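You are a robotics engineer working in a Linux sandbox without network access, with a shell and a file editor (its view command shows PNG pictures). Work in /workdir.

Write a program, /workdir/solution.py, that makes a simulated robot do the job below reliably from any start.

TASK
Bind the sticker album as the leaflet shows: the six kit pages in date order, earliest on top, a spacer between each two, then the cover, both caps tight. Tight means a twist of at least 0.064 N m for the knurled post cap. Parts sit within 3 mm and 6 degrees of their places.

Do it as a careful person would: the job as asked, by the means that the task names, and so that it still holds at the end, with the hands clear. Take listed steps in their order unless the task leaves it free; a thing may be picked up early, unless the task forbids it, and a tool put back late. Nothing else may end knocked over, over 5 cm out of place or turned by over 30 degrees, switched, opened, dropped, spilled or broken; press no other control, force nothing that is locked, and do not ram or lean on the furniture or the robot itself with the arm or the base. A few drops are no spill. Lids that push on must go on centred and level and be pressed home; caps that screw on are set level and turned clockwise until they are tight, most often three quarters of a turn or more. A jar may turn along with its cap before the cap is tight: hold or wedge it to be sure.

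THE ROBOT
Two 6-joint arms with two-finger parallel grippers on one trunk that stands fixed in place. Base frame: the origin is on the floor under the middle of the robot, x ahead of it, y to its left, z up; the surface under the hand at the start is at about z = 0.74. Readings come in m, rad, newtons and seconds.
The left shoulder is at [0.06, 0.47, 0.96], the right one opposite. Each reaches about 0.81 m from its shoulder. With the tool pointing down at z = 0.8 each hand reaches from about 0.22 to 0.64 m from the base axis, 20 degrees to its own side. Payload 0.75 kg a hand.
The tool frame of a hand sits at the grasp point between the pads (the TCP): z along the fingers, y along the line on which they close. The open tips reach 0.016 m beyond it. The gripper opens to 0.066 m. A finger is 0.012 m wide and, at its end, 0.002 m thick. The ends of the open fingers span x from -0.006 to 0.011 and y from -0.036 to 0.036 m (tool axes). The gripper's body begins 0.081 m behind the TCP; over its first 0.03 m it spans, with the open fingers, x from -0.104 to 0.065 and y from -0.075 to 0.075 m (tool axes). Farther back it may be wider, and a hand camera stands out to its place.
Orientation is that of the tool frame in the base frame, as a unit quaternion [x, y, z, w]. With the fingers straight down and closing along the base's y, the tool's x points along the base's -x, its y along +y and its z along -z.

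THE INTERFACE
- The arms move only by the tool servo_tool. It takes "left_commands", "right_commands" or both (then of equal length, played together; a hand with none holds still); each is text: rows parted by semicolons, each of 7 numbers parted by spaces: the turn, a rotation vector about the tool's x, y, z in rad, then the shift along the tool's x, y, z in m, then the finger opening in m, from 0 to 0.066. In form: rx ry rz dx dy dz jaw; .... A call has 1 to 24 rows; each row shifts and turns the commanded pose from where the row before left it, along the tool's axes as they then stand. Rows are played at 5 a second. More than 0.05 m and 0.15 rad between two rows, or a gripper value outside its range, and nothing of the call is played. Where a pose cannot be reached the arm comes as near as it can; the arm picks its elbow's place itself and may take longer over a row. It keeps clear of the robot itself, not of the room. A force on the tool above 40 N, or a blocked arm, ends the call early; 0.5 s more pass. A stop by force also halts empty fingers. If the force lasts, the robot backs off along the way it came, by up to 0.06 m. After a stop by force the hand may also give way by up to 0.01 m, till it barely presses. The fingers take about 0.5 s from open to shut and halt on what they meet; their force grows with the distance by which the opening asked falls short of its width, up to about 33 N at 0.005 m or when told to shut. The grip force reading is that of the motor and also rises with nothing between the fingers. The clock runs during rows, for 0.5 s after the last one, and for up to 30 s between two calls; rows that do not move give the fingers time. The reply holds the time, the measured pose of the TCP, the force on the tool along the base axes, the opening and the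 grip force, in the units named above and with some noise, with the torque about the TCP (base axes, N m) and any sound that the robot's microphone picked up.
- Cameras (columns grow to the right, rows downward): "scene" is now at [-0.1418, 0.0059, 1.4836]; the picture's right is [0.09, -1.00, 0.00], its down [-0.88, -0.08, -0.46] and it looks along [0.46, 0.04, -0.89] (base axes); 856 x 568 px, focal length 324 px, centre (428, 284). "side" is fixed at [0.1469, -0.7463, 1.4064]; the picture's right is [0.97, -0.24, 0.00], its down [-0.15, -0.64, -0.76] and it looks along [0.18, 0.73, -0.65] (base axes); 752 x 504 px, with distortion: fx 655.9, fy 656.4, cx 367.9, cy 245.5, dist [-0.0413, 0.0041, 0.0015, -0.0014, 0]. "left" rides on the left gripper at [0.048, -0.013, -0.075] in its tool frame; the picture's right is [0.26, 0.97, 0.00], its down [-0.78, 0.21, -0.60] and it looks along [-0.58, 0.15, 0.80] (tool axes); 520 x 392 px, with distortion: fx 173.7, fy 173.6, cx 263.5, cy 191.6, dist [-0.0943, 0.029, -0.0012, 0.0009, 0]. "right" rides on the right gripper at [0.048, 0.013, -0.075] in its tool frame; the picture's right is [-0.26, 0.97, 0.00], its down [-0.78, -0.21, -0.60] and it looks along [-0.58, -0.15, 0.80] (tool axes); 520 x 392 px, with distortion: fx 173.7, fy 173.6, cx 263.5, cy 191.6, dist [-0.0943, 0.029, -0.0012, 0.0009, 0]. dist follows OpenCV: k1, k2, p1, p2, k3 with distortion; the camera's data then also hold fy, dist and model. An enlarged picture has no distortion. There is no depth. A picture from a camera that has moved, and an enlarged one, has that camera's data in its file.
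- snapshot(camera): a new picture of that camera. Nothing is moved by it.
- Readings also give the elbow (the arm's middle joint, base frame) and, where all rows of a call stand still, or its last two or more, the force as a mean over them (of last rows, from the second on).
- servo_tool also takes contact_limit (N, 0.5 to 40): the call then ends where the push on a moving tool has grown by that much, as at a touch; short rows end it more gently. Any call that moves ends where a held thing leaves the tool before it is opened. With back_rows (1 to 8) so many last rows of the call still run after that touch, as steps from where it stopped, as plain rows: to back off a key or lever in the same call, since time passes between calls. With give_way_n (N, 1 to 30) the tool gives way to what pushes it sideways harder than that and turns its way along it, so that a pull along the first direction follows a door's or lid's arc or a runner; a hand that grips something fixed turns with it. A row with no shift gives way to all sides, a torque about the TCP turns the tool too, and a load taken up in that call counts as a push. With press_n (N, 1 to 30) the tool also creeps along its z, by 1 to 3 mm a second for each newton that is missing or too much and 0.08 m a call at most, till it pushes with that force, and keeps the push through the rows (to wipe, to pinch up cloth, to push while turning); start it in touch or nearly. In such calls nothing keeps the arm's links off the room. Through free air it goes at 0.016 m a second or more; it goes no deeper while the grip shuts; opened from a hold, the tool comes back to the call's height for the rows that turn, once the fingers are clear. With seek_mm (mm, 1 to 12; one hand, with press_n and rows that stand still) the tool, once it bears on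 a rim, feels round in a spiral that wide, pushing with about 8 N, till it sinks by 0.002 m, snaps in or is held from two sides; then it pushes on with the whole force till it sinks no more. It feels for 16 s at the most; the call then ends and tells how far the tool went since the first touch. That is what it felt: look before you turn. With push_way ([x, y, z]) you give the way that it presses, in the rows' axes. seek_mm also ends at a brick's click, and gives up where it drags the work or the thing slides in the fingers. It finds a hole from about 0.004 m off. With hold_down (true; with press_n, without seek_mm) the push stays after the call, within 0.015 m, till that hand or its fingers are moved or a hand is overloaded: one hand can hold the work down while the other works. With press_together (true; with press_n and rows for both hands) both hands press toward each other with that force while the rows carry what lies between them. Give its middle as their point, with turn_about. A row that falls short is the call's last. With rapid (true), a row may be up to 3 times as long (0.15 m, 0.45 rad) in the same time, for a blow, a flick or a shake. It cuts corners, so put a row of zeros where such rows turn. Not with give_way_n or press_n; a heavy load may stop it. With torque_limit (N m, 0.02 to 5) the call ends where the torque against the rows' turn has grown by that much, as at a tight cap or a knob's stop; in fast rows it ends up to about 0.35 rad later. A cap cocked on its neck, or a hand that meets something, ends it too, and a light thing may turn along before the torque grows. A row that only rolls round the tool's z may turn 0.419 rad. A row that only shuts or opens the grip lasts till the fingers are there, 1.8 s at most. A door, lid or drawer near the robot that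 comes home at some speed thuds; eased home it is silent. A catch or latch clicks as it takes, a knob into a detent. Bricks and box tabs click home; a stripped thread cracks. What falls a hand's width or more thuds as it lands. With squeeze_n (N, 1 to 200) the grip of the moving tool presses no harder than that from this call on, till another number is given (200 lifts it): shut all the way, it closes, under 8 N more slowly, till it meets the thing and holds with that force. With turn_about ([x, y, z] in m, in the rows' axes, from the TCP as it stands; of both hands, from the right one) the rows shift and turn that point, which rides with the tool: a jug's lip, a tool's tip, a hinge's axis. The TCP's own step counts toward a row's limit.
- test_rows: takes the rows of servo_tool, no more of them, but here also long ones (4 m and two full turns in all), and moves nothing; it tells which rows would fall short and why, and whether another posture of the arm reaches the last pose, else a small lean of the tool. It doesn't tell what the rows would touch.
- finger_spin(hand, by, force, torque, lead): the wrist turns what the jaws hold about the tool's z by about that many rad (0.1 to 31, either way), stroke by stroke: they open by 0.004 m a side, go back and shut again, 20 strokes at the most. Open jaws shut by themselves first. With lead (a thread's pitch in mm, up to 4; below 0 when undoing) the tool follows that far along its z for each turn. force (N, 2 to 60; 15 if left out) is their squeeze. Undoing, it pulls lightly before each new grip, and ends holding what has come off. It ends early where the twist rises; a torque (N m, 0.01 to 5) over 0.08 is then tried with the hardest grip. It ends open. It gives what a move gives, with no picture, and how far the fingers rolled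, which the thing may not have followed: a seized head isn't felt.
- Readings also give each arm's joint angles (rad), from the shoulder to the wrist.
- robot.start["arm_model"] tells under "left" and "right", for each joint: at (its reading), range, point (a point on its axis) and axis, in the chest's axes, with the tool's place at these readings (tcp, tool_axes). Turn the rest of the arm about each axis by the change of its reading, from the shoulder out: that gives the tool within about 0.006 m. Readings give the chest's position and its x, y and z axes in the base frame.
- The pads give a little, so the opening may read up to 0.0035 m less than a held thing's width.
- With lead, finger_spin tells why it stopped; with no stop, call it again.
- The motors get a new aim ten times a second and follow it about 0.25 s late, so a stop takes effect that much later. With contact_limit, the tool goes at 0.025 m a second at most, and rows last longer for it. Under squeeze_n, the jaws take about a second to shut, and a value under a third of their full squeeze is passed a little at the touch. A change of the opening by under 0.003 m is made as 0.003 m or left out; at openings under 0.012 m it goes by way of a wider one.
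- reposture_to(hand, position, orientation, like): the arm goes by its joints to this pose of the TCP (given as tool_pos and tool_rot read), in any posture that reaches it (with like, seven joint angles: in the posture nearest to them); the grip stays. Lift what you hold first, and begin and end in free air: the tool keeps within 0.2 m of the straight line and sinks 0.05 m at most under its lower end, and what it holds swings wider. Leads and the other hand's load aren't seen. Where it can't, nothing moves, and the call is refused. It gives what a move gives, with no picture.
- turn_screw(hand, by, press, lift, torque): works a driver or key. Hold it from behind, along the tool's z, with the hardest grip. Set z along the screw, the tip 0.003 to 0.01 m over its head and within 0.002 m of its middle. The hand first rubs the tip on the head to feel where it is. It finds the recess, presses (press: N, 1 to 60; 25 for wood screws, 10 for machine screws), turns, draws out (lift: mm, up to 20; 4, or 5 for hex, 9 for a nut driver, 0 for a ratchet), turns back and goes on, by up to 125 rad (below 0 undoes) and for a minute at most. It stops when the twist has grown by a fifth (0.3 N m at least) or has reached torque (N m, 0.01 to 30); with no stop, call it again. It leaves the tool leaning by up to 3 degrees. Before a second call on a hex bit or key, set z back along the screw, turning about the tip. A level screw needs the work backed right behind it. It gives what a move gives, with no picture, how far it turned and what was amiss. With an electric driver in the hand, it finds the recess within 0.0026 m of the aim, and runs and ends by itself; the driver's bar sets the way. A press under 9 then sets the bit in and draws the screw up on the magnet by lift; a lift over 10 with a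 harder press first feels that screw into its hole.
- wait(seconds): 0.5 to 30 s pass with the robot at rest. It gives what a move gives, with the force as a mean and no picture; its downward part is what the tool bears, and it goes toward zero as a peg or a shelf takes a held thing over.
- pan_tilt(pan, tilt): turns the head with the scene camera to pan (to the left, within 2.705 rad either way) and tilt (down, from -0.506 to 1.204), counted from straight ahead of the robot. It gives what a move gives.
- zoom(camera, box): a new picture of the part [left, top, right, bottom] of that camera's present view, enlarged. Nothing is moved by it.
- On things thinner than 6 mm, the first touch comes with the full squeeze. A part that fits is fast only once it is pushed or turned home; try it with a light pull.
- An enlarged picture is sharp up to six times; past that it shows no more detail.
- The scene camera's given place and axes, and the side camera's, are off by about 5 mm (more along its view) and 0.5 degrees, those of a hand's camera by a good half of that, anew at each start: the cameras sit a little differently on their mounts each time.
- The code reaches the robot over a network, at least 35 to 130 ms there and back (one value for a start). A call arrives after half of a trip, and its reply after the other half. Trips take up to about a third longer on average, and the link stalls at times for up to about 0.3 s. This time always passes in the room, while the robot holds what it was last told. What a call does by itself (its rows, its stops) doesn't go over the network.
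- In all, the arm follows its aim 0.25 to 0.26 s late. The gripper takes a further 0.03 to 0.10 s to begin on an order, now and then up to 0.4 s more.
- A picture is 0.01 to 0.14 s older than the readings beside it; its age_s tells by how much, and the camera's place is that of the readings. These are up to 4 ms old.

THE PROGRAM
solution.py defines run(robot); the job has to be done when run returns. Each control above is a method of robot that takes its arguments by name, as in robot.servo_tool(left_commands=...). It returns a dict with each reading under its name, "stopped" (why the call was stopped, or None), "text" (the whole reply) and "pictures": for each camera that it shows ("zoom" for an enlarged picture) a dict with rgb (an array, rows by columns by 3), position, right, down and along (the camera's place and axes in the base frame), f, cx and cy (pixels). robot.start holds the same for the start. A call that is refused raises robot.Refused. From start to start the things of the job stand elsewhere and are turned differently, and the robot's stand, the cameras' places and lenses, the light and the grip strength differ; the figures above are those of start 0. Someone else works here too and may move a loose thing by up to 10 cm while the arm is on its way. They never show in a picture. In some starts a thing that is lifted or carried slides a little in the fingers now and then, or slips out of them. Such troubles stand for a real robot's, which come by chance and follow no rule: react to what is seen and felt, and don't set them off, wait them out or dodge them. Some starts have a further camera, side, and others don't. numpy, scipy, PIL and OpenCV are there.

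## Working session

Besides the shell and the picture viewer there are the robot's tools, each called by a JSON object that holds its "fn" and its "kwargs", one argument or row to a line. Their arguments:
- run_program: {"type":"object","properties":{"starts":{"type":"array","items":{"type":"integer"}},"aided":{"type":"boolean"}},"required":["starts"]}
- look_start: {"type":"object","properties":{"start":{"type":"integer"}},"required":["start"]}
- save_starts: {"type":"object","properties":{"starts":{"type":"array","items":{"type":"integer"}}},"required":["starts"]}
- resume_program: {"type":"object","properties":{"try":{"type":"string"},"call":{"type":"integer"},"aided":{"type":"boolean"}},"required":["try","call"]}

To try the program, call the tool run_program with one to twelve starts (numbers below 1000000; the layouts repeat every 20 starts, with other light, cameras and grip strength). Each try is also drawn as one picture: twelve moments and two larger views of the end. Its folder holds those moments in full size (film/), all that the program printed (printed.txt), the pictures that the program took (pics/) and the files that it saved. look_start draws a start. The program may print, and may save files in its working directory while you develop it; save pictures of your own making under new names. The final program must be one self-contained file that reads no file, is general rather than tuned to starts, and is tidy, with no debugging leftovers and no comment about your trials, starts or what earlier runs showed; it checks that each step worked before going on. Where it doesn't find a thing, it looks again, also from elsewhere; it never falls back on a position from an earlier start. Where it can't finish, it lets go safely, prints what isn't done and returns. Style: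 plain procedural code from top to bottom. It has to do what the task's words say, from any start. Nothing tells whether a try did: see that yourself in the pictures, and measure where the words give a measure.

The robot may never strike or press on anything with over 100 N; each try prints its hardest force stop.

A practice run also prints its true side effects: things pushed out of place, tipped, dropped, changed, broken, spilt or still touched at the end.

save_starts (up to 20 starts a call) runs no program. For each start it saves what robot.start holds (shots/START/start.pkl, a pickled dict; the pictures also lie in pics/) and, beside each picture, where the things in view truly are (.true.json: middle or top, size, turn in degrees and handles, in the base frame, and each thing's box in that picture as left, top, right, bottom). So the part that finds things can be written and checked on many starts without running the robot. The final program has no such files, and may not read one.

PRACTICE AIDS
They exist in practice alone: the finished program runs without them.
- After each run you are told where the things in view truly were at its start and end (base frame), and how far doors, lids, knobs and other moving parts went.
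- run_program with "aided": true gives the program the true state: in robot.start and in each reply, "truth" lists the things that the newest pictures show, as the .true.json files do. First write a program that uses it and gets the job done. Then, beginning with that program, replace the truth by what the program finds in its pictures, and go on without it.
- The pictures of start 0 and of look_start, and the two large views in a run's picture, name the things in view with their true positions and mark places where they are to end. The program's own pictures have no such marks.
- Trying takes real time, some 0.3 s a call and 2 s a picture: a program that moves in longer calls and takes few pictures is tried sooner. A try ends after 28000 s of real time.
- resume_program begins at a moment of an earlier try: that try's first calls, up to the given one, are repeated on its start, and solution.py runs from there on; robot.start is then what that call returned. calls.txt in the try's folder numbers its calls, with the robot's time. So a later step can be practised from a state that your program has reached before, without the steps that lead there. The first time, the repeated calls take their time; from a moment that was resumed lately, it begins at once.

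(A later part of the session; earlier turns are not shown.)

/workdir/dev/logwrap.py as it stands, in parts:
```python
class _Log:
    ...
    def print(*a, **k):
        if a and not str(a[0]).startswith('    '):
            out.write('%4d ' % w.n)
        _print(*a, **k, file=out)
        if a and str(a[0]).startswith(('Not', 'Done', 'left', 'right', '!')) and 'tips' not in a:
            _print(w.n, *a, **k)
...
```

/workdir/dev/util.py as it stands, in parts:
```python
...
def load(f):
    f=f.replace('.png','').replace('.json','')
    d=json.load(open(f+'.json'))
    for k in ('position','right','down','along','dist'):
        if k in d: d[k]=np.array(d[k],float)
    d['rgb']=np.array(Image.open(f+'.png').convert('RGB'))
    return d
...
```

```bash
cd /workdir; cat dev/e_hand.py dev/f_plan.py
```

```text
# ---------------------------------------------------------------- the hand cameras

def finger_edges(width):
    """The outline of both fingertips in the tips frame: end, far inner edge and near outer edge."""
    rows = []
    for side in (-1, 1):
        near, far = (np.array([x, side * width / 2 / MM, 0]) for x in (5.07, -5.07))
        for start, way, into in ((near, far - near, (0, 0, -1)), (far, 14 * np.array([-0.351, side * 0.098, -1]), (1, 0, 0)),
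                                 (near + (0, side * 1.6, 0), 8 * np.array([0.197, side * 0.448, -1]), (-1, 0, 0))):
            rows += [np.r_[(start + way * share) * MM, way * 0.1 * MM, into, WOOD_EDGE] for share in (0.25, 0.5, 0.75)]
    return np.array(rows)


def find_fingertips(job, arm):
    """Measure where the fingertips lie before the hand's camera, whose mount is known only roughly."""
    for opening in (0.045, 0.030, 0.056):
        set_jaw(job, arm, opening)
        edges = finger_edges(arm["width"])
        guess = inv(arm["mount"]) @ arm["tips"]
        view = zoom(job, arm["name"], apply(guess, corners((-0.022, 0.016, -0.012 - opening / 2, 0.012 + opening / 2), -0.004)))
        fits = [fit_edges([view], edges, guess @ flat(x, y, 0), [0.004] * 3 + [0.3 * DEG] * 3, (0.004, 0.002, 0.001), guess)
                for x in (0, -0.003, 0.003) for y in (0, -0.003, 0.003)]
        T, _, _, fitted = max(fits, key=lambda fit: fit[3].sum())
        print(arm["name"], "tips", fitted.sum(), (arm["mount"] @ T)[:3, 3] / MM, rotvec(arm["mount"] @ T) / DEG)
        if fitted.mean() > 0.75:
            arm["tips"] = arm["mount"] @ T
            return
    raise Unfinished("the %s fingertips were not seen" % arm["name"])


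def lying(job):
    """(name, pose) of all that lies on the board."""
    return [("back", job["back"]), *job["bound"].items(), *job["parts"].items()]


def board_colours(job):
    """Points scattered over the board and round it, and the colours that they should have."""
    spots = np.random.default_rng(0).uniform((-0.19, -0.39, 0), (0.19, 0.39, 0), (14000, 3))
    on_mat = (abs(spots[:, :2]) < MAT_HALF).all(1)
    points, colours = apply(job["board"], spots), np.where(on_mat[:, None], MAT, WOOD).astype(np.float32)
    for name, T in lying(job):
        local = apply(inv(T), points) / MM
        colour = paint(name, local[:, 0], local[:, 1])
        painted = ~np.isnan(colour[:, 0])
        colours[painted], points[painted, 2] = colour[painted], T[2, 3] + OUTLINE[kind_of(name)][4] * MM
    return points, colours


def look(job, arm):
    """Take a picture with the hand's camera and learn from the board in it where the hand truly is.

    Gives the picture and the camera's true pose.
    """
    view = job["wide"][arm["name"]] = snapshot(job, arm["name"])
    arm["read"] = view["read"] @ inv(arm["mount"])
    camera = true_tool(arm) @ arm["mount"]
    pivot = pose(tips_of(arm)[:3, 3])
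    blockers = [(kind_of(name), T) for name, T in lying(job)]
    if arm["held"]:
        blockers.append((kind_of(arm["held"]), tips_of(arm) @ arm["grip"]))
    edges = np.vstack([moved_edges(job["board"], EDGES["grid"]), moved_edges(job["back"], EDGES["stops"])]
                      + [moved_edges(T, EDGES[kind_of(name)]) for name, T in job["parts"].items()
                         if abs(T[2, 3] - MAT_Z - RISER) < 1e-4])
    edges = moved_edges(inv(pivot), edges[~hidden(edges[:, :3], camera[:3, 3], blockers)])
    for search in (False, True) if arm["known"] else (True,):
        T = inv(camera) @ pivot
        if search:
            points, colours = board_colours(job)
            near = np.random.default_rng(1).random(len(points)) < (0.15 / np.linalg.norm(points - camera[:3, 3], axis=1)) ** 2
            use = near & in_picture(view, project(view, apply(inv(camera), points)), -20) & ~hidden(points, camera[:3, 3], blockers)
            T, _ = search_colours(view, apply(inv(pivot), points[use][:1500]), colours[use][:1500], T,
                                  np.array([0.007] * 3 + [3 * DEG] * 3))
        T, doubt, shown, fitted = fit_edges([view], edges, T, [0.005] * 3 + [2 * DEG] * 3, (0.004, 0.002, 0.0012))
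        seen = pivot @ inv(T)
        print("  look", arm["name"], search, [(int((shown & (edges[:, 9] == k)).sum()), int((fitted & (edges[:, 9] == k)).sum())) for k in range(3)],
              "moved", (gap(seen @ inv(arm["mount"]) @ arm["tips"], tips_of(arm)) / ([MM] * 3 + [DEG] * 3)).round(1),
              "sd", (np.sqrt(np.diag(doubt)) / ([MM] * 3 + [DEG] * 3)).round(2))
        if fitted.sum() > 40 and fitted.sum() > 0.2 * shown.sum():
            learn_error(arm, seen @ inv(arm["mount"]), 4 * doubt + np.diag([0.1 * MM] * 3 + [0.03 * DEG] * 3) ** 2)
            return view, true_tool(arm) @ arm["mount"]
    return view, None


def fit_near(views, camera, name, T, spread, pivot=0.0):
    """Pose of a part that lies or is held about at T, seen from close by, and the share of its edges that fit.

    The spread is that of shifts along the part's axes and of turns about the point at x = pivot.
    """
    kind, offset = kind_of(name), flat(pivot, 0, 0)
    guess = inv(camera) @ T @ offset
    if kind in ("spacer", "cap"):
        edges, reaches, views = EDGES["shaded spacer" if kind == "spacer" else kind], (0.0012, 0.0008, 0.0005), views[-1:]
        starts = [guess @ pose((x * MM, y * MM, 0), (0, tilt * DEG, 0)) for x in np.arange(-6, 7, 1.5)
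                  for y, tilt in (((0, 0), (-2, 0), (2, 0)) if spread[1] > MM else ((0, 0), (0, -10), (0, 10)))]
    else:
        edges, reaches = EDGES[kind], (0.002, 0.001, 0.0007)
        x0, x1, y0, y1, top = OUTLINE[kind]
        spots = np.random.default_rng(0).uniform((x0, y0, top), (x1, y1, top), (1000, 3))
        colours = paint(name, spots[:, 0], spots[:, 1])
        painted = ~np.isnan(colours[:, 0])
        starts = [guess, search_colours(views[0], apply(inv(offset), spots[painted] * MM), colours[painted], guess, np.array(spread), 10)[0]]
    fits = [fit_edges(views, moved_edges(inv(offset), edges), start, spread, reaches, guess) for start in starts]
    U, _, shown, fitted = max(fits, key=lambda fit: fit[3].sum())
    return camera @ U @ inv(offset), fitted.sum() / max(shown.sum(), 0.4 * len(edges))

# ---------------------------------------------------------------- what each arm can reach

GRIPPER = np.array([[x, y, z] for x in np.linspace(-0.104, 0.065, 9) for y in np.linspace(-0.075, 0.075, 7)
                    for z in (-0.097, -0.127)] + [[x, 0, z] for x in (-0.04, 0.04) for z in (-0.16, -0.2, -0.24)])
GRIP_PLACES = {"spacer": (0, -3), "page": (-70, -85, -100, -115), "cover": (-65, -80, -95, -110)}


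def strain(job, arm, tips):
    """For each of a stack of poses: zero if easy, growing toward the limits of reach and room, infinite beyond."""
    wrist = tips @ inv(arm["tips"]) @ (0, 0, -0.1997, 1)
    distance = np.linalg.norm(wrist[:, :3] - arm["error"][12:15] - arm["points"][1], axis=1)
    points = GRIPPER @ np.swapaxes(tips[:, :3, :3], 1, 2) + tips[:, None, :3, 3]
    x, y, z = np.moveaxis(apply(inv(job["back"]), points), -1, 0)
    album = max([T[2, 3] - MAT_Z for T in job["bound"].values()], default=0)
    board = z - np.where(inside(OUTLINE["back"], x / MM, y / MM, 10), album, 0.006)
    platform = np.maximum(points[..., 0] - 0.18, points[..., 2] - 0.835)
    leaflet = 0.87 * (0.066 + 0.565 * z - x)
    room = np.minimum(board, np.minimum(platform, leaflet)).min(1)
    cost = (np.maximum(distance - 0.56, 0) / 0.02) ** 2 + (np.maximum(0.03 - room, 0) / 0.015) ** 2
    turned = tips[:, 1, 1] < -0.1
    return np.where((distance < WRIST_REACH) & (room > 0.008) & ~turned, cost, np.inf)


def cap_grip(pitch):
    """The fingertips' pose on a cap: the pads' middle on its axis, the tips clear of what it stands on."""
    return pose((0, 0, 0.0095 + 0.002 * np.sin(pitch)), leaning(0, pitch)) @ pose((0, 0, 0.0055))


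def grips(name):
    """Ways to take a part: the fingertips' poses in its frame, and how awkward each is."""
    if kind_of(name) == "cap":
        return np.array([cap_grip(pitch * DEG) for pitch in range(0, 49, 3)]), np.zeros(17)
    places = GRIP_PLACES[kind_of(name)]
    choices = [(x, pitch) for x in places for pitch in range(0, 49, 3)]
    return (np.array([pose((x * MM, 0, 0), leaning(0, pitch * DEG)) for x, pitch in choices]),
            np.array([((pitch - 10) / 15) ** 2 + ((x - places[0]) / (4 if places[0] == 0 else 30)) ** 2 for x, pitch in choices]))


def grip_strain(job, arm, T, poses):
    return np.maximum(strain(job, arm, T @ poses), strain(job, arm, raised(T, 0.035) @ poses))


def faces(name, T):
    """The poses that stand for the same placing of a part."""
    return sorted([T, T @ flat(0, 0, 0, np.pi)], key=lambda U: -U[0, 0]) if kind_of(name) == "spacer" else [T]


def resting_places(job, name):
    """Where a part can wait for the other hand, with room for the fingers beside it: (cost, pose)."""
    x0, x1, y0, y1, _ = OUTLINE[kind_of(name)]
    outline = np.array([[x, y, 0] for x in np.linspace(x0 - 5, x1 + 5, 2 + (x1 - x0) // 12)
                        for y in np.linspace(y0 - 13, y1 + 13, 8)]) * MM
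    middle = flat(-(x0 + x1) / 2 * MM, 0, 0)
    spots = np.array([job["board"] @ flat(x, y, 0, yaw * DEG) @ middle for x in np.arange(-0.14, -0.04, 0.005)
                      for y in np.arange(-0.2, 0.2, 0.005) for yaw in (0, -20, 20, -45, 45)])
    others = [thing for thing in lying(job) if thing[0] != name]
    points = outline @ np.swapaxes(spots[:, :3, :3], 1, 2) + spots[:, None, :3, 3]
    spots = spots[~(covered(job, points, 0.001, others + job["risers"]) | (points[..., 0] < 0.195)).any(1)]
    places = [(11, T) for T in spots[::1 + len(spots) // 300]]
    for first, T in job["risers"]:
        T = faces(first, T)[0]
        if kind_of(first) == kind_of(name) and not covered(job, apply(T, outline), 0.0, others).any():
            places.append((7, T))
    return places


def plan_carry(job, names, goal):
    """Choose among these parts, the arms and the grips: (name, arm, its pose, grip, where to).

    A part that no arm can bring straight to its goal goes first to a place on the mat from which one can.
    """
    poses, awkward = grips(names[0])
    arms = job["arms"]
    starts = [(name, k, T, awkward + grip_strain(job, arm, T, poses))
              for name in names for T in faces(name, job["parts"][name]) for k, arm in enumerate(arms)]
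    ends = [grip_strain(job, arm, goal, poses) for arm in arms]
    options = [((cost + ends[k]).min(), name, k, T, poses[(cost + ends[k]).argmin()], goal) for name, k, T, cost in starts]
    if min(option[0] for option in options) > 7:
        for detour, place in resting_places(job, names[0]):
            there = [grip_strain(job, arm, place, poses) for arm in arms]
            onward = detour + min((awkward + a + b).min() for a, b in zip(there, ends))
            options += [(onward + (cost + there[k]).min(), name, k, T, poses[(cost + there[k]).argmin()], place)
                        for name, k, T, cost in starts]
    cost, name, k, T, grip, target = min(options, key=lambda option: option[0])
    if cost == np.inf:
        raise Unfinished("the %s lies out of reach" % names[0])
    print("PLAN", name, arms[k]["name"], "cost %.1f" % cost, "x %.0f pitch %.0f" % (grip[0, 3] / MM, np.arccos(-grip[2, 2]) / DEG),
          "direct" if target is goal else ((inv(job["board"]) @ target)[:3, 3].round(3), round(yaw_of(target) / DEG)))
    return name, arms[k], T, grip, target
```

```bash
cd /workdir; cat dev/g_stack.py dev/main.py dev/exp9.py dev/logwrap.py dev/build.sh
```

```text
# ---------------------------------------------------------------- pages, spacers and cover

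SQUEEZE = 14
CARRY_Z = MAT_Z + POST_TOP + 0.022
TIP_CORNERS = np.array([[-0.005, 0, 0], [0.005, 0, 0]])
CLOSE_BOX = {"spacer": (-16, 16, -36, 36), "cover": (-65, 12, -34, 34), "cap": (-16, 16, -16, 16)}
UNITS = np.array([MM] * 3 + [DEG] * 3)


def lowest_tip(tips):
    return apply(tips, TIP_CORNERS)[:, 2].min()


def held_pose(arm):
    return tips_of(arm) @ arm["grip"]


def rise(job, arm, z=CARRY_Z):
    here = tips_of(arm)
    if here[2, 3] < z - 0.005:
        move(job, arm, at_height(here, z), step=0.015)


def go_over(job, arm, tips, opening=OPEN):
    """Clear the way, and bring the open hand over a pose, at a height that passes all on the board."""
    for other in job["arms"]:
        if other is not arm:
            park(job, other)
    rise(job, arm)
    arm["jaw"] = opening
    move(job, arm, at_height(tips, CARRY_Z + (0.015 if arm["known"] else 0.035)))


def sure_look(job, arm):
    """Look; if the board isn't made out, look again from higher up."""
    for _ in range(3):
        view, camera = look(job, arm)
        if camera is not None:
            return view, camera
        move(job, arm, raised(tips_of(arm), 0.02))
    raise Unfinished("the %s hand's camera does not find the board" % arm["name"])


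def close_views(job, arm, name, T):
    """The last picture of the hand's camera and, for a part with little on it to see, an enlarged one."""
    views = [job["wide"][arm["name"]]]
    if name not in PAGES:
        box = CLOSE_BOX[kind_of(name)]
        points = np.vstack([corners(box, z) for z in (0, OUTLINE[kind_of(name)][4])]) * MM
        views.append(zoom(job, arm["name"], apply(inv(true_tool(arm) @ arm["mount"]) @ T, points)))
    return views


def find_lying(job, arm, name, T, spread):
    """The pose of a part that should lie about at T, seen with the hand's camera, or None."""
    _, camera = sure_look(job, arm)
    U, share = fit_near(close_views(job, arm, name, T), camera, name, T, spread, (inv(T) @ tips_of(arm))[0, 3] * (name in PAGES))
    print("  lying", name, "%.2f" % share, (gap(U, T) / UNITS).round(1))
    return U if share > 0.6 else None


def check_grip(job, arm):
    """Look, and see how the held part sits in the fingers. Gives how it has shifted, or None if it isn't seen there."""
    look(job, arm)
    name, T = arm["held"], held_pose(arm)
    U, share = fit_near(close_views(job, arm, name, T), true_tool(arm) @ arm["mount"], name, T,
                        (0.004, 0.0003, 0.002, 2 * DEG, 6 * DEG, 0.7 * DEG), inv(arm["grip"])[0, 3])
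    print("  grip %.2f" % share, (gap(U, T) / UNITS).round(1))
    if share < 0.55:
        return None
    arm["grip"] = inv(tips_of(arm)) @ U
    return gap(U, T)


def let_go(job, arm):
    arm["held"] = None
    set_jaw(job, arm, min(arm["width"] + 0.014, OPEN))
    rise(job, arm)


def sink(job, arm, tips, step=0.004, slack=0.001):
    """Go down to a pose, and on for as long as friction keeps the hand above it."""
    stop = move(job, arm, tips, step=step)
    extra = 0.0
    for _ in range(3):
        short = tips_of(arm)[2, 3] - tips[2, 3]
        if stop or short < slack or arm["force"][2] > 7:
            break
        extra += short
        stop = move(job, arm, raised(tips, -extra), step=0.01)
    print("  sunk", (gap(tips_of(arm), tips) / UNITS).round(1), "extra %.1f" % (extra / MM), arm["force"])
    return stop


def grip_pose(name, T, grip):
    """The fingertips' pose on a lying part: a little below its underside, or else on the mat."""
    tips = T @ grip
    return tips if kind_of(name) == "cap" else raised(tips, max(tips[2, 3] - 0.004, MAT_Z + 0.0003) - lowest_tip(tips))


def take(job, arm, name, T, grip):
    """Pick a part up by its side edges. False if it wasn't there or didn't come up."""
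    width = 2 * OUTLINE[kind_of(name)][3] * MM
    go_over(job, arm, T @ grip, min(width + 0.016, OPEN))
    sure_look(job, arm)
    for attempt in range(5):
        tips = T @ grip
        stop = settle(job, arm, raised(tips, tips[2, 3] + (0.013 if attempt == 0 else 0.009) - lowest_tip(tips)))
        T = None if stop else find_lying(job, arm, name, T, (0.004, 0.004, 0.003, 2 * DEG, 2 * DEG, 3 * DEG))
        if T is None:
            break
        if tilt_of(T) < 3 * DEG:
            T = flat(*T[:2, 3], apply(T, (grip[0, 3], 0, 0))[2], yaw_of(T))
        miss = gap(tips_of(arm), T @ grip)
        print("  over", (miss / UNITS).round(1))
        if np.linalg.norm(miss[:2]) < 0.002 and abs(miss[5]) < 1.5 * DEG:
            break
    else:
        T = None
    if T is None:
        rise(job, arm)
        return False
    tips = grip_pose(name, T, grip)
    sink(job, arm, tips)
    set_jaw(job, arm, 0.0, squeeze_n=SQUEEZE)
    print("  width %.1f" % (arm["width"] / MM))
    if abs(arm["width"] - width + 0.001) > 0.003:
        let_go(job, arm)
        return False
    seen = inv(tips_of(arm)) @ T
    arm["held"], arm["grip"] = name, pose(seen[:3, 3] * (1, 0, 1), (0, rotvec(seen[:3, :3] @ DOWN)[1], 0)) @ pose(turn=DOWN)
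    del job["parts"][name]
    if move(job, arm, raised(tips_of(arm), 0.016), step=0.008) or check_grip(job, arm) is None:
        sink(job, arm, raised(tips, 0.002))
        let_go(job, arm)
        return False
    return True


def lowest_point(name):
    return -0.003 if name == "cover" else 0.0


def lost(arm):
    return arm["width"] < 2 * OUTLINE[kind_of(arm["held"])][3] * MM - 0.006


def line_up(job, arm):
    """Bring the held part's holes to just over the posts."""
    over = raised(job["posts"], POST_TOP + 0.002 - lowest_point(arm["held"]))
    for attempt in range(12):
        tips = over @ inv(arm["grip"])
        if strain(job, arm, tips[None])[0] == np.inf or settle(job, arm, tips, trust=max(1 / (attempt + 2), 0.25)):
            return False
        for looked in (False, True):
            miss = gap(held_pose(arm), over)
            error = np.hypot(abs(miss[0]) + HOLE_Y * abs(miss[5]), miss[1])
            print("  lined", looked, (miss / UNITS).round(1))
            if error > 0.0006 + 0.0001 * attempt or abs(miss[2]) > 0.0015 + 0.0001 * attempt:
                break
            if looked:
                return True
            if check_grip(job, arm) is None:
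                return False
    return False


def thread(job, arm):
    """Bring the held part's holes down over the posts, tapping anew while a rim rests on a post's tip."""
    low = lowest_point(arm["held"])
    over = at_height(job["posts"], CARRY_Z + 0.004)
    if move(job, arm, at_height(held_pose(arm), over[2, 3]) @ inv(arm["grip"]), over @ inv(arm["grip"])):
        return False
    if check_grip(job, arm) is None:
        return False
    for tap in range(8):
        if settle(job, arm, raised(job["posts"], POST_TOP + 0.009 - low) @ inv(arm["grip"]), trust=0.8 if tap == 0 else 0.3):
            return False
        if (tap == 0 and check_grip(job, arm) is None) or not line_up(job, arm):
            return False
        grip = arm["grip"]
        for depth in (0.0045, 0.0065):
            move(job, arm, raised(job["posts"], POST_TOP - depth - low) @ inv(grip), step=0.0015)
            hand = gap(held_pose(arm), job["posts"])
            shift = None if lost(arm) else check_grip(job, arm)
            if shift is None:
                return False
            short = held_pose(arm)[2, 3] + low - job["posts"][2, 3] - POST_TOP
            print("TAP", arm["held"], tap, depth, (hand / UNITS).round(1), (gap(held_pose(arm), job["posts"]) / UNITS).round(1), arm["force"])
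            if short < -0.0035 or (short < -0.0025 and depth > 0.005):
                return True
            if abs(shift[4]) > 1.5 * DEG and short > -0.0015:
                break
    return False


def set_down(job, arm, place):
    """Lay the held part down. Gives where it should now lie, or None if it was lost on the way."""
    tips = place @ inv(arm["grip"])
    rise(job, arm)
    move(job, arm, at_height(tips, CARRY_Z))
    for clearance in (0.012, 0.006):
        if lost(arm):
            return None
        check_grip(job, arm)
        tips = place @ inv(arm["grip"])
        tips = raised(tips, max(MAT_Z + 0.0015 - lowest_tip(tips), 0.001))
        settle(job, arm, raised(tips, clearance))
    sink(job, arm, tips, slack=0.0015)
    here = held_pose(arm)
    return None if lost(arm) else flat(*here[:2, 3], place[2, 3], yaw_of(here))


def album_picture(job):
    for arm in job["arms"]:
        park(job, arm)
    return zoom(job, "scene", apply(inv(job["scene"]) @ job["back"], corners((-0.19, 0.08, -0.06, 0.06), 0.01)))


def seated(job, name, goal):
    """Whether the part lies on top of the album, over both posts."""
    view = album_picture(job)
    T, count, share = fit_flat_part([view], job["scene"], kind_of(name), goal, [0.0007, 0.002, 0.003, 0.03, 0.02, 0.03])
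    print("SEATED", name, count, "%.2f" % share, (gap(T, goal) / UNITS).round(1))
    return share > 0.5 and abs(gap(T, goal)[2]) < 0.002


def bind(job, wanted, goal):
    """Bring one part to its place on the posts, starting afresh from a look at the board when a step fails."""
    for _ in range(10):
        names = [name for name in job["parts"] if name.split()[0] == wanted]
        if not names:
            survey(job)
            continue
        name, arm, T, grip, target = plan_carry(job, names, goal)
        if not take(job, arm, name, T, grip):
            survey(job)
            continue
        place = None
        if target is not goal or not (thread(job, arm) or lost(arm)):
            place = set_down(job, arm, T if target is goal else target)
        let_go(job, arm)
        if place is not None:
            job["parts"][name] = place
            continue
        zoom(job, arm["name"], apply(inv(sure_look(job, arm)[1]) @ job["back"], [[x, y, z] for x in (-0.012, 0.012) for y in (-0.03, 0.03) for z in (0.0, 0.046)]))
        if seated(job, name, goal):
            job["bound"][name if wanted != "spacer" else "spacer bound %d" % len(job["bound"])] = goal
            return
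        raise Unfinished("not seated")
    raise Unfinished("the %s could not be put on the posts" % wanted)


def stack(job):
    """The pages from the latest to the earliest with a spacer between each two, then the cover."""
    steps = []
    for number, name in enumerate(sorted(PAGES, key=lambda name: PAGES[name][0], reverse=True)):
        steps += [(name, 3 + 4 * number), ("spacer", 4 + 4 * number)]
    for name, level in steps[:-1] + [("cover", 3 + 4 * len(PAGES))]:
        bind(job, name, raised(job["back"], level * MM))


def run(robot):
    np.set_printoptions(suppress=True, precision=2, linewidth=200)
    start = robot.start
    job = {"robot": robot, "arms": [make_arm(start, name) for name in ("left", "right")], "bound": {}, "parts": {}, "risers": [],
           "wide": {name: view_of(start["pictures"][name]) for name in ("left", "right")}}
    try:
        for arm in job["arms"]:
            park(job, arm)
            find_fingertips(job, arm)
        survey(job, find_board(job))
        stack(job)
    except Unfinished as trouble:
        print("Not done:", trouble)


def see_cap(job, arm, post, z):
    T = flat(*post[:2, 3], MAT_Z + z, yaw_of(tips_of(arm) @ pose(turn=DOWN)))
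    best = None
    _, camera = sure_look(job, arm)
    views = close_views(job, arm, "cap", T)
    U, share = max((fit_near(views, camera, "cap", raised(T, dz), (0.001, 0.001, 0.004, 3 * DEG, 3 * DEG, 0.1 * DEG)) for dz in (0, -0.004, 0.004)), key=lambda f: f[1])
    print("RES cap at %.2f" % share, (gap(U, flat(*post[:2, 3], MAT_Z, yaw_of(T))) / UNITS).round(2))
    return U[2, 3] - MAT_Z


def run(robot):
    np.set_printoptions(suppress=True, precision=2, linewidth=200)
    job = saved_job(robot)
    arm = job["arms"][1]
    name = "cap 0"
    post = job["posts"] @ flat(0, -HOLE_Y, 0)
    T = job["parts"][name]
    print("RES take", take(job, arm, name, T, cap_grip(0)), (gap(inv(arm["grip"]), cap_grip(0)) / UNITS).round(1))
    rise(job, arm, CARRY_Z + 0.004)
    move(job, arm, at_height(post, CARRY_Z + 0.004) @ inv(arm["grip"]))
    check_grip(job, arm)
    keep = job["posts"]
    job["posts"] = post
    settle(job, arm, raised(post, 0.049) @ inv(arm["grip"]))
    check_grip(job, arm)
    print("RES lined", line_up(job, arm))
    job["posts"] = keep
    for z in (37, 34, 31, 28):
        move(job, arm, raised(post, z * MM) @ inv(arm["grip"]), step=0.0015)
        check_grip(job, arm)
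        print("RES down", z, (gap(held_pose(arm), post) / UNITS).round(1), arm["force"])
        if held_pose(arm)[2, 3] - MAT_Z > (z + 2.5) * MM:
            break
    z = held_pose(arm)[2, 3] - MAT_Z
    arm["held"] = None
    set_jaw(job, arm, 0.028)
    z = see_cap(job, arm, post, z)
    for k in range(5):
        tips = raised(post, z) @ cap_grip(0)
        for n in range(2):
            settle(job, arm, tips, trust=0.5)
        print("RES at", (gap(tips_of(arm), tips) / UNITS).round(1))
        reply = robot.finger_spin(hand="right", by=3.0 if k == 0 else 6.0, force=10, lead=0.8)
        print("RES spin", reply["stopped"], [l for l in reply["text"].split("\n") if not l.startswith(("left", "right_", "chest", "head"))], reply["right_torque"])
        note_readings(arm, reply)
        arm["aim"], arm["way"], arm["jaw"] = arm["read"], np.zeros(6), 0.028
        z = see_cap(job, arm, post, z)
    rise(job, arm)


class _Log:
    def __init__(s, robot):
        s.r = robot; s.start = robot.start; s.Refused = robot.Refused; s.log = []; s.n = 0; s.t = 0
    def __getattr__(s, name):
        f = getattr(s.r, name)
        def g(**kw):
            s.n += 1
            r = f(**kw)
            s.t = r.get('time', s.t)
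            s.log.append((s.n, name, kw, {k: v for k, v in r.items() if k != 'pictures'}))
            return r
        return g
    def save(s):
        import pickle
        pickle.dump(({k: v for k, v in s.start.items() if k != 'pictures'}, s.log), open('log.pkl', 'wb'))


_run, _print = run, print


def run(robot):
    global print
    import traceback
    w = _Log(robot)
    out = open('debug.txt', 'w')
    def print(*a, **k):
        if a and not str(a[0]).startswith('    '):
            out.write('%4d ' % w.n)
        _print(*a, **k, file=out)
        if a and str(a[0]).startswith(('Not', 'Done', 'left', 'right', '!')) and 'tips' not in a:
            _print(w.n, *a, **k)
    try:
        _run(w)
    except Exception:
        _print(traceback.format_exc()[-700:])
    finally:
        out.close()
        w.save()
#!/bin/bash
# usage: build.sh main_file [nolog]
cd /workdir
cat dev/a_geom.py dev/b_vis.py dev/c_arm.py dev/d_look.py $(ls dev/[e-h]_*.py 2>/dev/null) $1 > solution.py
[ -z "$2" ] && cat dev/logwrap.py >> solution.py
python3 -m py_compile solution.py && wc -l solution.py
```

```bash
cd /workdir; ls -la --time-style=full-iso runs/016_start6 runs/015_start6 | head -40; ls -la --time-style=full-iso runs/016_start6/pics | sed -n '4,6p;$p'; tail -22 runs/016_start6/calls.txt | cut -c1-200; grep RES runs/016_start6/debug.txt | cut -c1-420; cat dev/state.py dev/replay.py dev/plan_test.py
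```

```text
runs/015_start6:
total 1520
drwxr-xr-x  4 agent agent    4096 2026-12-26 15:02:11.222892909 +0000 .
drwxr-xr-x 29 agent agent    4096 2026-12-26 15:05:00.166900985 +0000 ..
-rw-r--r--  1 agent agent   11849 1970-01-01 00:00:00.000000000 +0000 calls.txt
-rw-r--r--  1 agent agent    2792 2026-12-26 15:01:49.202891856 +0000 debug.txt
drwxr-xr-x  2 agent agent    4096 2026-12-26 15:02:11.202892908 +0000 film
-rw-r--r--  1 agent agent 1317477 1970-01-01 00:00:00.000000000 +0000 film.png
-rw-r--r--  1 agent agent  116905 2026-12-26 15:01:49.208967625 +0000 log.pkl
drwxr-xr-x  2 agent agent    4096 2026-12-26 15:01:40.403684634 +0000 pics
-rw-r--r--  1 agent agent       0 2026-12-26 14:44:34.688019831 +0000 printed.txt
-rw-r--r--  1 agent agent   82638 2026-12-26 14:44:34.198966582 +0000 solution.py

runs/016_start6:
total 1240
drwxr-xr-x  4 agent agent    4096 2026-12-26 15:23:50.490955022 +0000 .
drwxr-xr-x 29 agent agent    4096 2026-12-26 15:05:00.166900985 +0000 ..
-rw-r--r--  1 agent agent   11434 1970-01-01 00:00:00.000000000 +0000 calls.txt
-rw-r--r--  1 agent agent    4021 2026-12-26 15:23:09.270069902 +0000 debug.txt
drwxr-xr-x  2 agent agent    4096 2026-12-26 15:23:50.454955020 +0000 film
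-rw-r--r--  1 agent agent 1065210 1970-01-01 00:00:00.000000000 +0000 film.png
-rw-r--r--  1 agent agent   79468 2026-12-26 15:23:09.275684980 +0000 log.pkl
drwxr-xr-x  2 agent agent    4096 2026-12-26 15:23:05.569083787 +0000 pics
-rw-r--r--  1 agent agent       0 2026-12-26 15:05:00.705626877 +0000 printed.txt
-rw-r--r--  1 agent agent   83391 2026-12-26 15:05:00.175277047 +0000 solution.py
-rw-r--r-- 1 agent agent    196 1970-01-01 00:00:00.000000000 +0000 531_zoom.json
-rw-r--r-- 1 agent agent 601063 1970-01-01 00:00:00.000000000 +0000 531_zoom.png
-rw-r--r-- 1 agent agent    277 1970-01-01 00:00:00.000000000 +0000 533_right.json
-rw-r--r-- 1 agent agent 217556 1970-01-01 00:00:00.000000000 +0000 595_zoom.png
521 639.2 s zoom
522 644.7 s servo_tool
523 646.3 s servo_tool
524 673.1 s finger_spin
525 673.2 s snapshot
526 673.3 s zoom
527 677.9 s servo_tool
528 679.7 s servo_tool
529 716.6 s finger_spin
530 716.7 s snapshot
531 716.9 s zoom
532 722.5 s servo_tool
533 724.3 s servo_tool
534 767.3 s finger_spin
535 767.4 s snapshot
536 767.5 s zoom
537 770.4 s servo_tool
538 772.2 s servo_tool
539 825.3 s finger_spin
540 825.4 s snapshot
541 825.6 s zoom
542 828.0 s servo_tool
  11 RES take True [ 0.6  0.  -1.1  0.2 -0.   0. ]
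  22 RES lined True
  25 RES down 37 [-0.7  0.2 36.2 -0.2 -0.   0.1] [-0.3 -0.6  0.8]
  28 RES down 34 [-0.3 -0.2 35.1 -0.1  0.   0.1] [-3.2 -2.8  4.7]
  31 RES down 31 [ 0.   0.3 35.1 -0.1  0.1  0.1] [-1.1 -0.3  7.7]
  34 RES cap at 0.97 [ 0.29  0.49 35.26 -0.04  0.04 -0.  ]
  36 RES at [-0.2  0.8 -0.1  0.1 -0.1  0.1]
  37 RES spin None ['time: 638.9', 'fingers rolled: 3.002', 'strokes: 3'] [0.04, -0.05, 0.03]
  39 RES cap at 0.97 [-0.27 -0.39 34.88 -0.03 -0.2  -0.  ]
  41 RES at [ 3.2  2.2  7.9  0.7 -0.7 -0.1]
  42 RES spin the grip shut on nothing ['time: 673.1', 'fingers rolled: 2.304', 'strokes: 3', 'stopped: the grip shut on nothing'] [-0.03, 0.0, -0.01]
  44 RES cap at 0.46 [-0.09 -0.05 33.45 -5.56  3.57  0.  ]
  46 RES at [ 1.  -0.3 -0.1 -0.  -0.2  0.3]
  47 RES spin the arm has no room for the strokes ['time: 716.6', 'fingers rolled: 3.456', 'strokes: 6', 'stopped: the arm has no room for the strokes'] [-0.04, 0.13, 0.04]
  49 RES cap at 0.92 [ 0.17  0.65 34.18 -0.15 -0.15  0.  ]
  51 RES at [-0.7  0.5  1.  -0.  -0.   0. ]
  52 RES spin None ['time: 767.3', 'fingers rolled: 6.004', 'strokes: 6'] [-0.04, 0.07, 0.01]
  54 RES cap at 0.89 [-0.36 -0.05 33.51  0.08  0.07 -0.  ]
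  56 RES at [-0.8  0.7  0.7 -0.  -0.1  0.1]
  57 RES spin None ['time: 825.3', 'fingers rolled: 6.004', 'strokes: 8'] [0.02, 0.03, 0.01]
  59 RES cap at 1.00 [ 0.52  0.23 32.71 -0.05 -0.21 -0.  ]
"""state.py RUN [call]: replay a run with its own code, write the job as it was when call+1 was asked for to tmp/state_RUN.py"""
import sys,pickle,base64,zlib,io,contextlib; sys.path.insert(0,'/workdir/dev'); import replay
run=sys.argv[1]; last=int(sys.argv[2]) if len(sys.argv)>2 else 10**9
G=replay.load_code(f'runs/{run}/solution.py'); F=replay.Fake(run); F.L=[e for e in F.L if e[0]<=last]
keep={}
park=G['park']
def p(job,arm): keep['job']=job; return park(job,arm)
G['park']=p; G['print']=lambda *a,**k:None
send=G['send']
def s(job,arm,aims,**o):
    if F.i>=len(F.L): raise replay.End()
    return send(job,arm,aims,**o)
G['send']=s
try: G['run'](F)
except replay.End: pass
job=dict(keep['job']); job.pop('robot')
import numpy as np
job['wide']={k:{**v,'rgb':np.zeros(v['rgb'].shape,np.uint8)} for k,v in job['wide'].items()}
print(F.i,len(F.L),list(job['parts']),list(job['bound']))
open(f'tmp/state_{run}.py','w').write('\n\ndef saved_job(robot):\n    import pickle, base64, zlib\n    return {**pickle.loads(zlib.decompress(base64.b64decode(%r))), "robot": robot}\n'%base64.b64encode(zlib.compress(pickle.dumps(job))))
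"""replay.py RUN pics(comma) [source]: feed a logged run to the code; draw the last fit on the given pictures."""
import sys,pickle,glob,os,io,contextlib; sys.path.insert(0,'/workdir/dev'); os.chdir('/workdir')
import util, numpy as np, cv2
class End(BaseException): pass
class Fake:
    class Refused(Exception): pass
    def __init__(s,run,last=10**9):
        s.start,L=pickle.load(open(f'runs/{run}/log.pkl','rb')); s.L=[e for e in L if e[1]!='note']; s.i=0; s.last=last
        fs=util.piclist(run); s.files={}
        if os.path.exists(f'runs/{run}/pics/000_left.png'): s.start['pictures']={n:util.load(f'runs/{run}/pics/000_{n}.png') for n in ('left','right','scene')}
        else: fs=fs[len(fs)-sum(e[1] in('snapshot','zoom') for e in s.L):]
        for e in s.L:
            if e[1] in('snapshot','zoom') and fs: s.files[e[0]]=fs.pop(0)
        s.num=0
    def note(s,*a): pass
    def __getattr__(s,name):
        def g(**kw):
            j=s.i
            while j<len(s.L) and s.L[j][1]!=name: j+=1
            if j>=len(s.L): raise End()
            if j!=s.i: print('!! skipped',j-s.i,'calls to reach',name)
            e=s.L[j]; s.i=j+1; r=dict(e[3]); r['pictures']={}
            if e[0] in s.files:
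                f=s.files[e[0]]; s.num=int(os.path.basename(f).split('_')[0])
                if s.num>s.last: raise End()
                p=util.load(f); p['num']=s.num; r['pictures']={'zoom' if name=='zoom' else kw['camera']:p}
            return r
        return g
def load_code(src):
    text=open(src).read().split('\n\nclass _Log:')[0]; G={}; exec(compile(text,src,'exec'),G); return G
def replay(run,want,src='solution.py',hook=None,size=760,last=None):
    G=load_code(src); draws={}
    view_of,fit_edges=G['view_of'],G['fit_edges']
    def vo(p): v=view_of(p); v['num']=p.get('num',0); return v
    def fe(views,edges,T,*a,**k):
        out=fit_edges(views,edges,T,*a,**k)
        for v in views:
            if v.get('num') in want:
                k=size/v['rgb'].shape[1]
                if v['num'] not in draws: draws[v['num']]=cv2.resize(v['rgb'].astype(np.uint8),None,fx=k,fy=k,interpolation=cv2.INTER_CUBIC); cv2.putText(draws[v['num']],str(v['num']),(5,20),0,.7,(255,255,0),2)
                im=draws[v['num']]
                for e,s,f in zip(edges,out[2],out[3]):
                    if s:
                        a,b=((G['project'](v,G['apply'](out[0],[e[:3]-e[3:6],e[:3]+e[3:6]]))+.5)*k*16-8).round().astype(int)
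                        if abs(np.r_[a,b]).max()<40000: cv2.line(im,tuple(a),tuple(b),(0,255,0) if f else (255,0,0),1,cv2.LINE_AA,4)
        return out
    G['view_of'],G['fit_edges']=vo,fe
    if hook: hook(G)
    try: G['run'](Fake(run,last or (max(want) if want else 10**9)))
    except End: pass
    return draws
if __name__=='__main__':
    want=[int(x) for x in sys.argv[2].split(',')] if len(sys.argv)>2 and sys.argv[2]!='-' else []
    d=replay(sys.argv[1],want,*sys.argv[3:4])
    if d: util.sheet([d[k] for k in want if k in d],2,'tmp/a.png')
import sys,pickle,time,json; sys.path.insert(0,'dev')
import replay,util; G=replay.load_code('solution.py'); globals().update(G)
def make(k):
    st=pickle.load(open('shots/%d/start.pkl'%k,'rb')); t=json.load(open('shots/%d/pics/000_scene.true.json'%k))
    t=t if isinstance(t,list) else t.get('things',t)
    bx,by=[x for x in t if 'board' in x['name']][0]['centre'][:2]
    W={n:flat(bx+.129,by+y,.757) for n,y in zip(['brown','green','red','orange','purple','blue','cover'],[.308,.22,.132,.044,-.22,-.308,-.132])}
    for i,y in enumerate([.3,.21,.12,-.21,-.3]): W['spacer %d'%i]=flat(bx-.1,by+y,.757)
    job=dict(arms=[make_arm(st,n) for n in('left','right')],board=flat(bx,by,.749),back=flat(bx+.129,by-.044,.749),bound={},risers=list(W.items()))
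    for i,x in enumerate([x for x in t if 'cap' in x['name']]): W['cap %d'%i]=flat(*x['centre'][:2],.749)
    job['parts']=W; return job
if __name__=='__main__':
  for k in map(int,sys.argv[1:]):
    job=make(k); out=[]; G['print']=lambda *a: out.append(' '.join(str(x) for x in a[1:]).replace('array','').replace('direct','').replace('cost ','c').replace('pitch ','p').replace('spacer ','s').replace('left','L').replace('right','R'))
    def bind(job,wanted,goal):
        for _ in range(3):
            names=[n for n in job['parts'] if n.split()[0]==wanted]
            try: name,arm,T,grip,target=plan_carry(job,names,goal)
            except Unfinished as e: out.append('!!!'+str(e)); return
            if target is goal: del job['parts'][name]; return
            job['parts'][name]=target
    G['bind']=bind; t=time.time(); stack(job); print(k,job['board'][:2,3],'%.1fs'%(time.time()-t),' | '.join(out))
```

```bash
cd /workdir; python3 - <<'E'
import pickle,json
s=pickle.load(open('shots/6/start.pkl','rb'))
for k in ('left','right'):
    m=s['arm_model'][k]
    print(k, m['range'], m['at'])
import glob
f=sorted(glob.glob('shots/6/pics/*scene.true.json'))[0]
t=json.load(open(f))
for x in (t if isinstance(t,list) else t.get('things',t)):
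    s_=json.dumps(x)
    if 'cap' in s_ or 'back' in s_ or 'post' in s_: print(s_[:500])
E
```

```text
left [[-3.05433, 3.05433], [-1.81514, 1.22173], [0.0, 0.0], [0.03491, 3.10669], [-3.05433, 3.05433], [-1.8326, 2.19911], [-3.05433, 3.05433]] [1.05645, 0.32027, 0.0, 1.06762, 0.00017, 1.76627, 1.0561]
right [[-3.05433, 3.05433], [-1.81514, 1.22173], [0.0, 0.0], [0.03491, 3.10669], [-3.05433, 3.05433], [-1.8326, 2.19911], [-3.05433, 3.05433]] [0.88558, 0.18169, 0.0, 1.39731, 0.00052, 1.57708, 0.88279]
{"name": "knurled post cap", "centre": [0.285, -0.079, 0.756], "size": [0.016, 0.016, 0.014], "yaw": 90.0, "tilt": 0, "foot_top_z": [0.749, 0.762], "box": [402, 330, 411, 340]}
{"name": "knurled post cap", "centre": [0.285, -0.149, 0.756], "size": [0.016, 0.016, 0.014], "yaw": 90.0, "tilt": 0, "foot_top_z": [0.749, 0.762], "box": [438, 323, 446, 333]}
{"name": "album back cover", "centre": [0.44, -0.114, 0.769], "size": [0.058, 0.18, 0.04], "yaw": -90.0, "tilt": 0, "foot_top_z": [0.749, 0.789], "box": [388, 230, 431, 308]}
```

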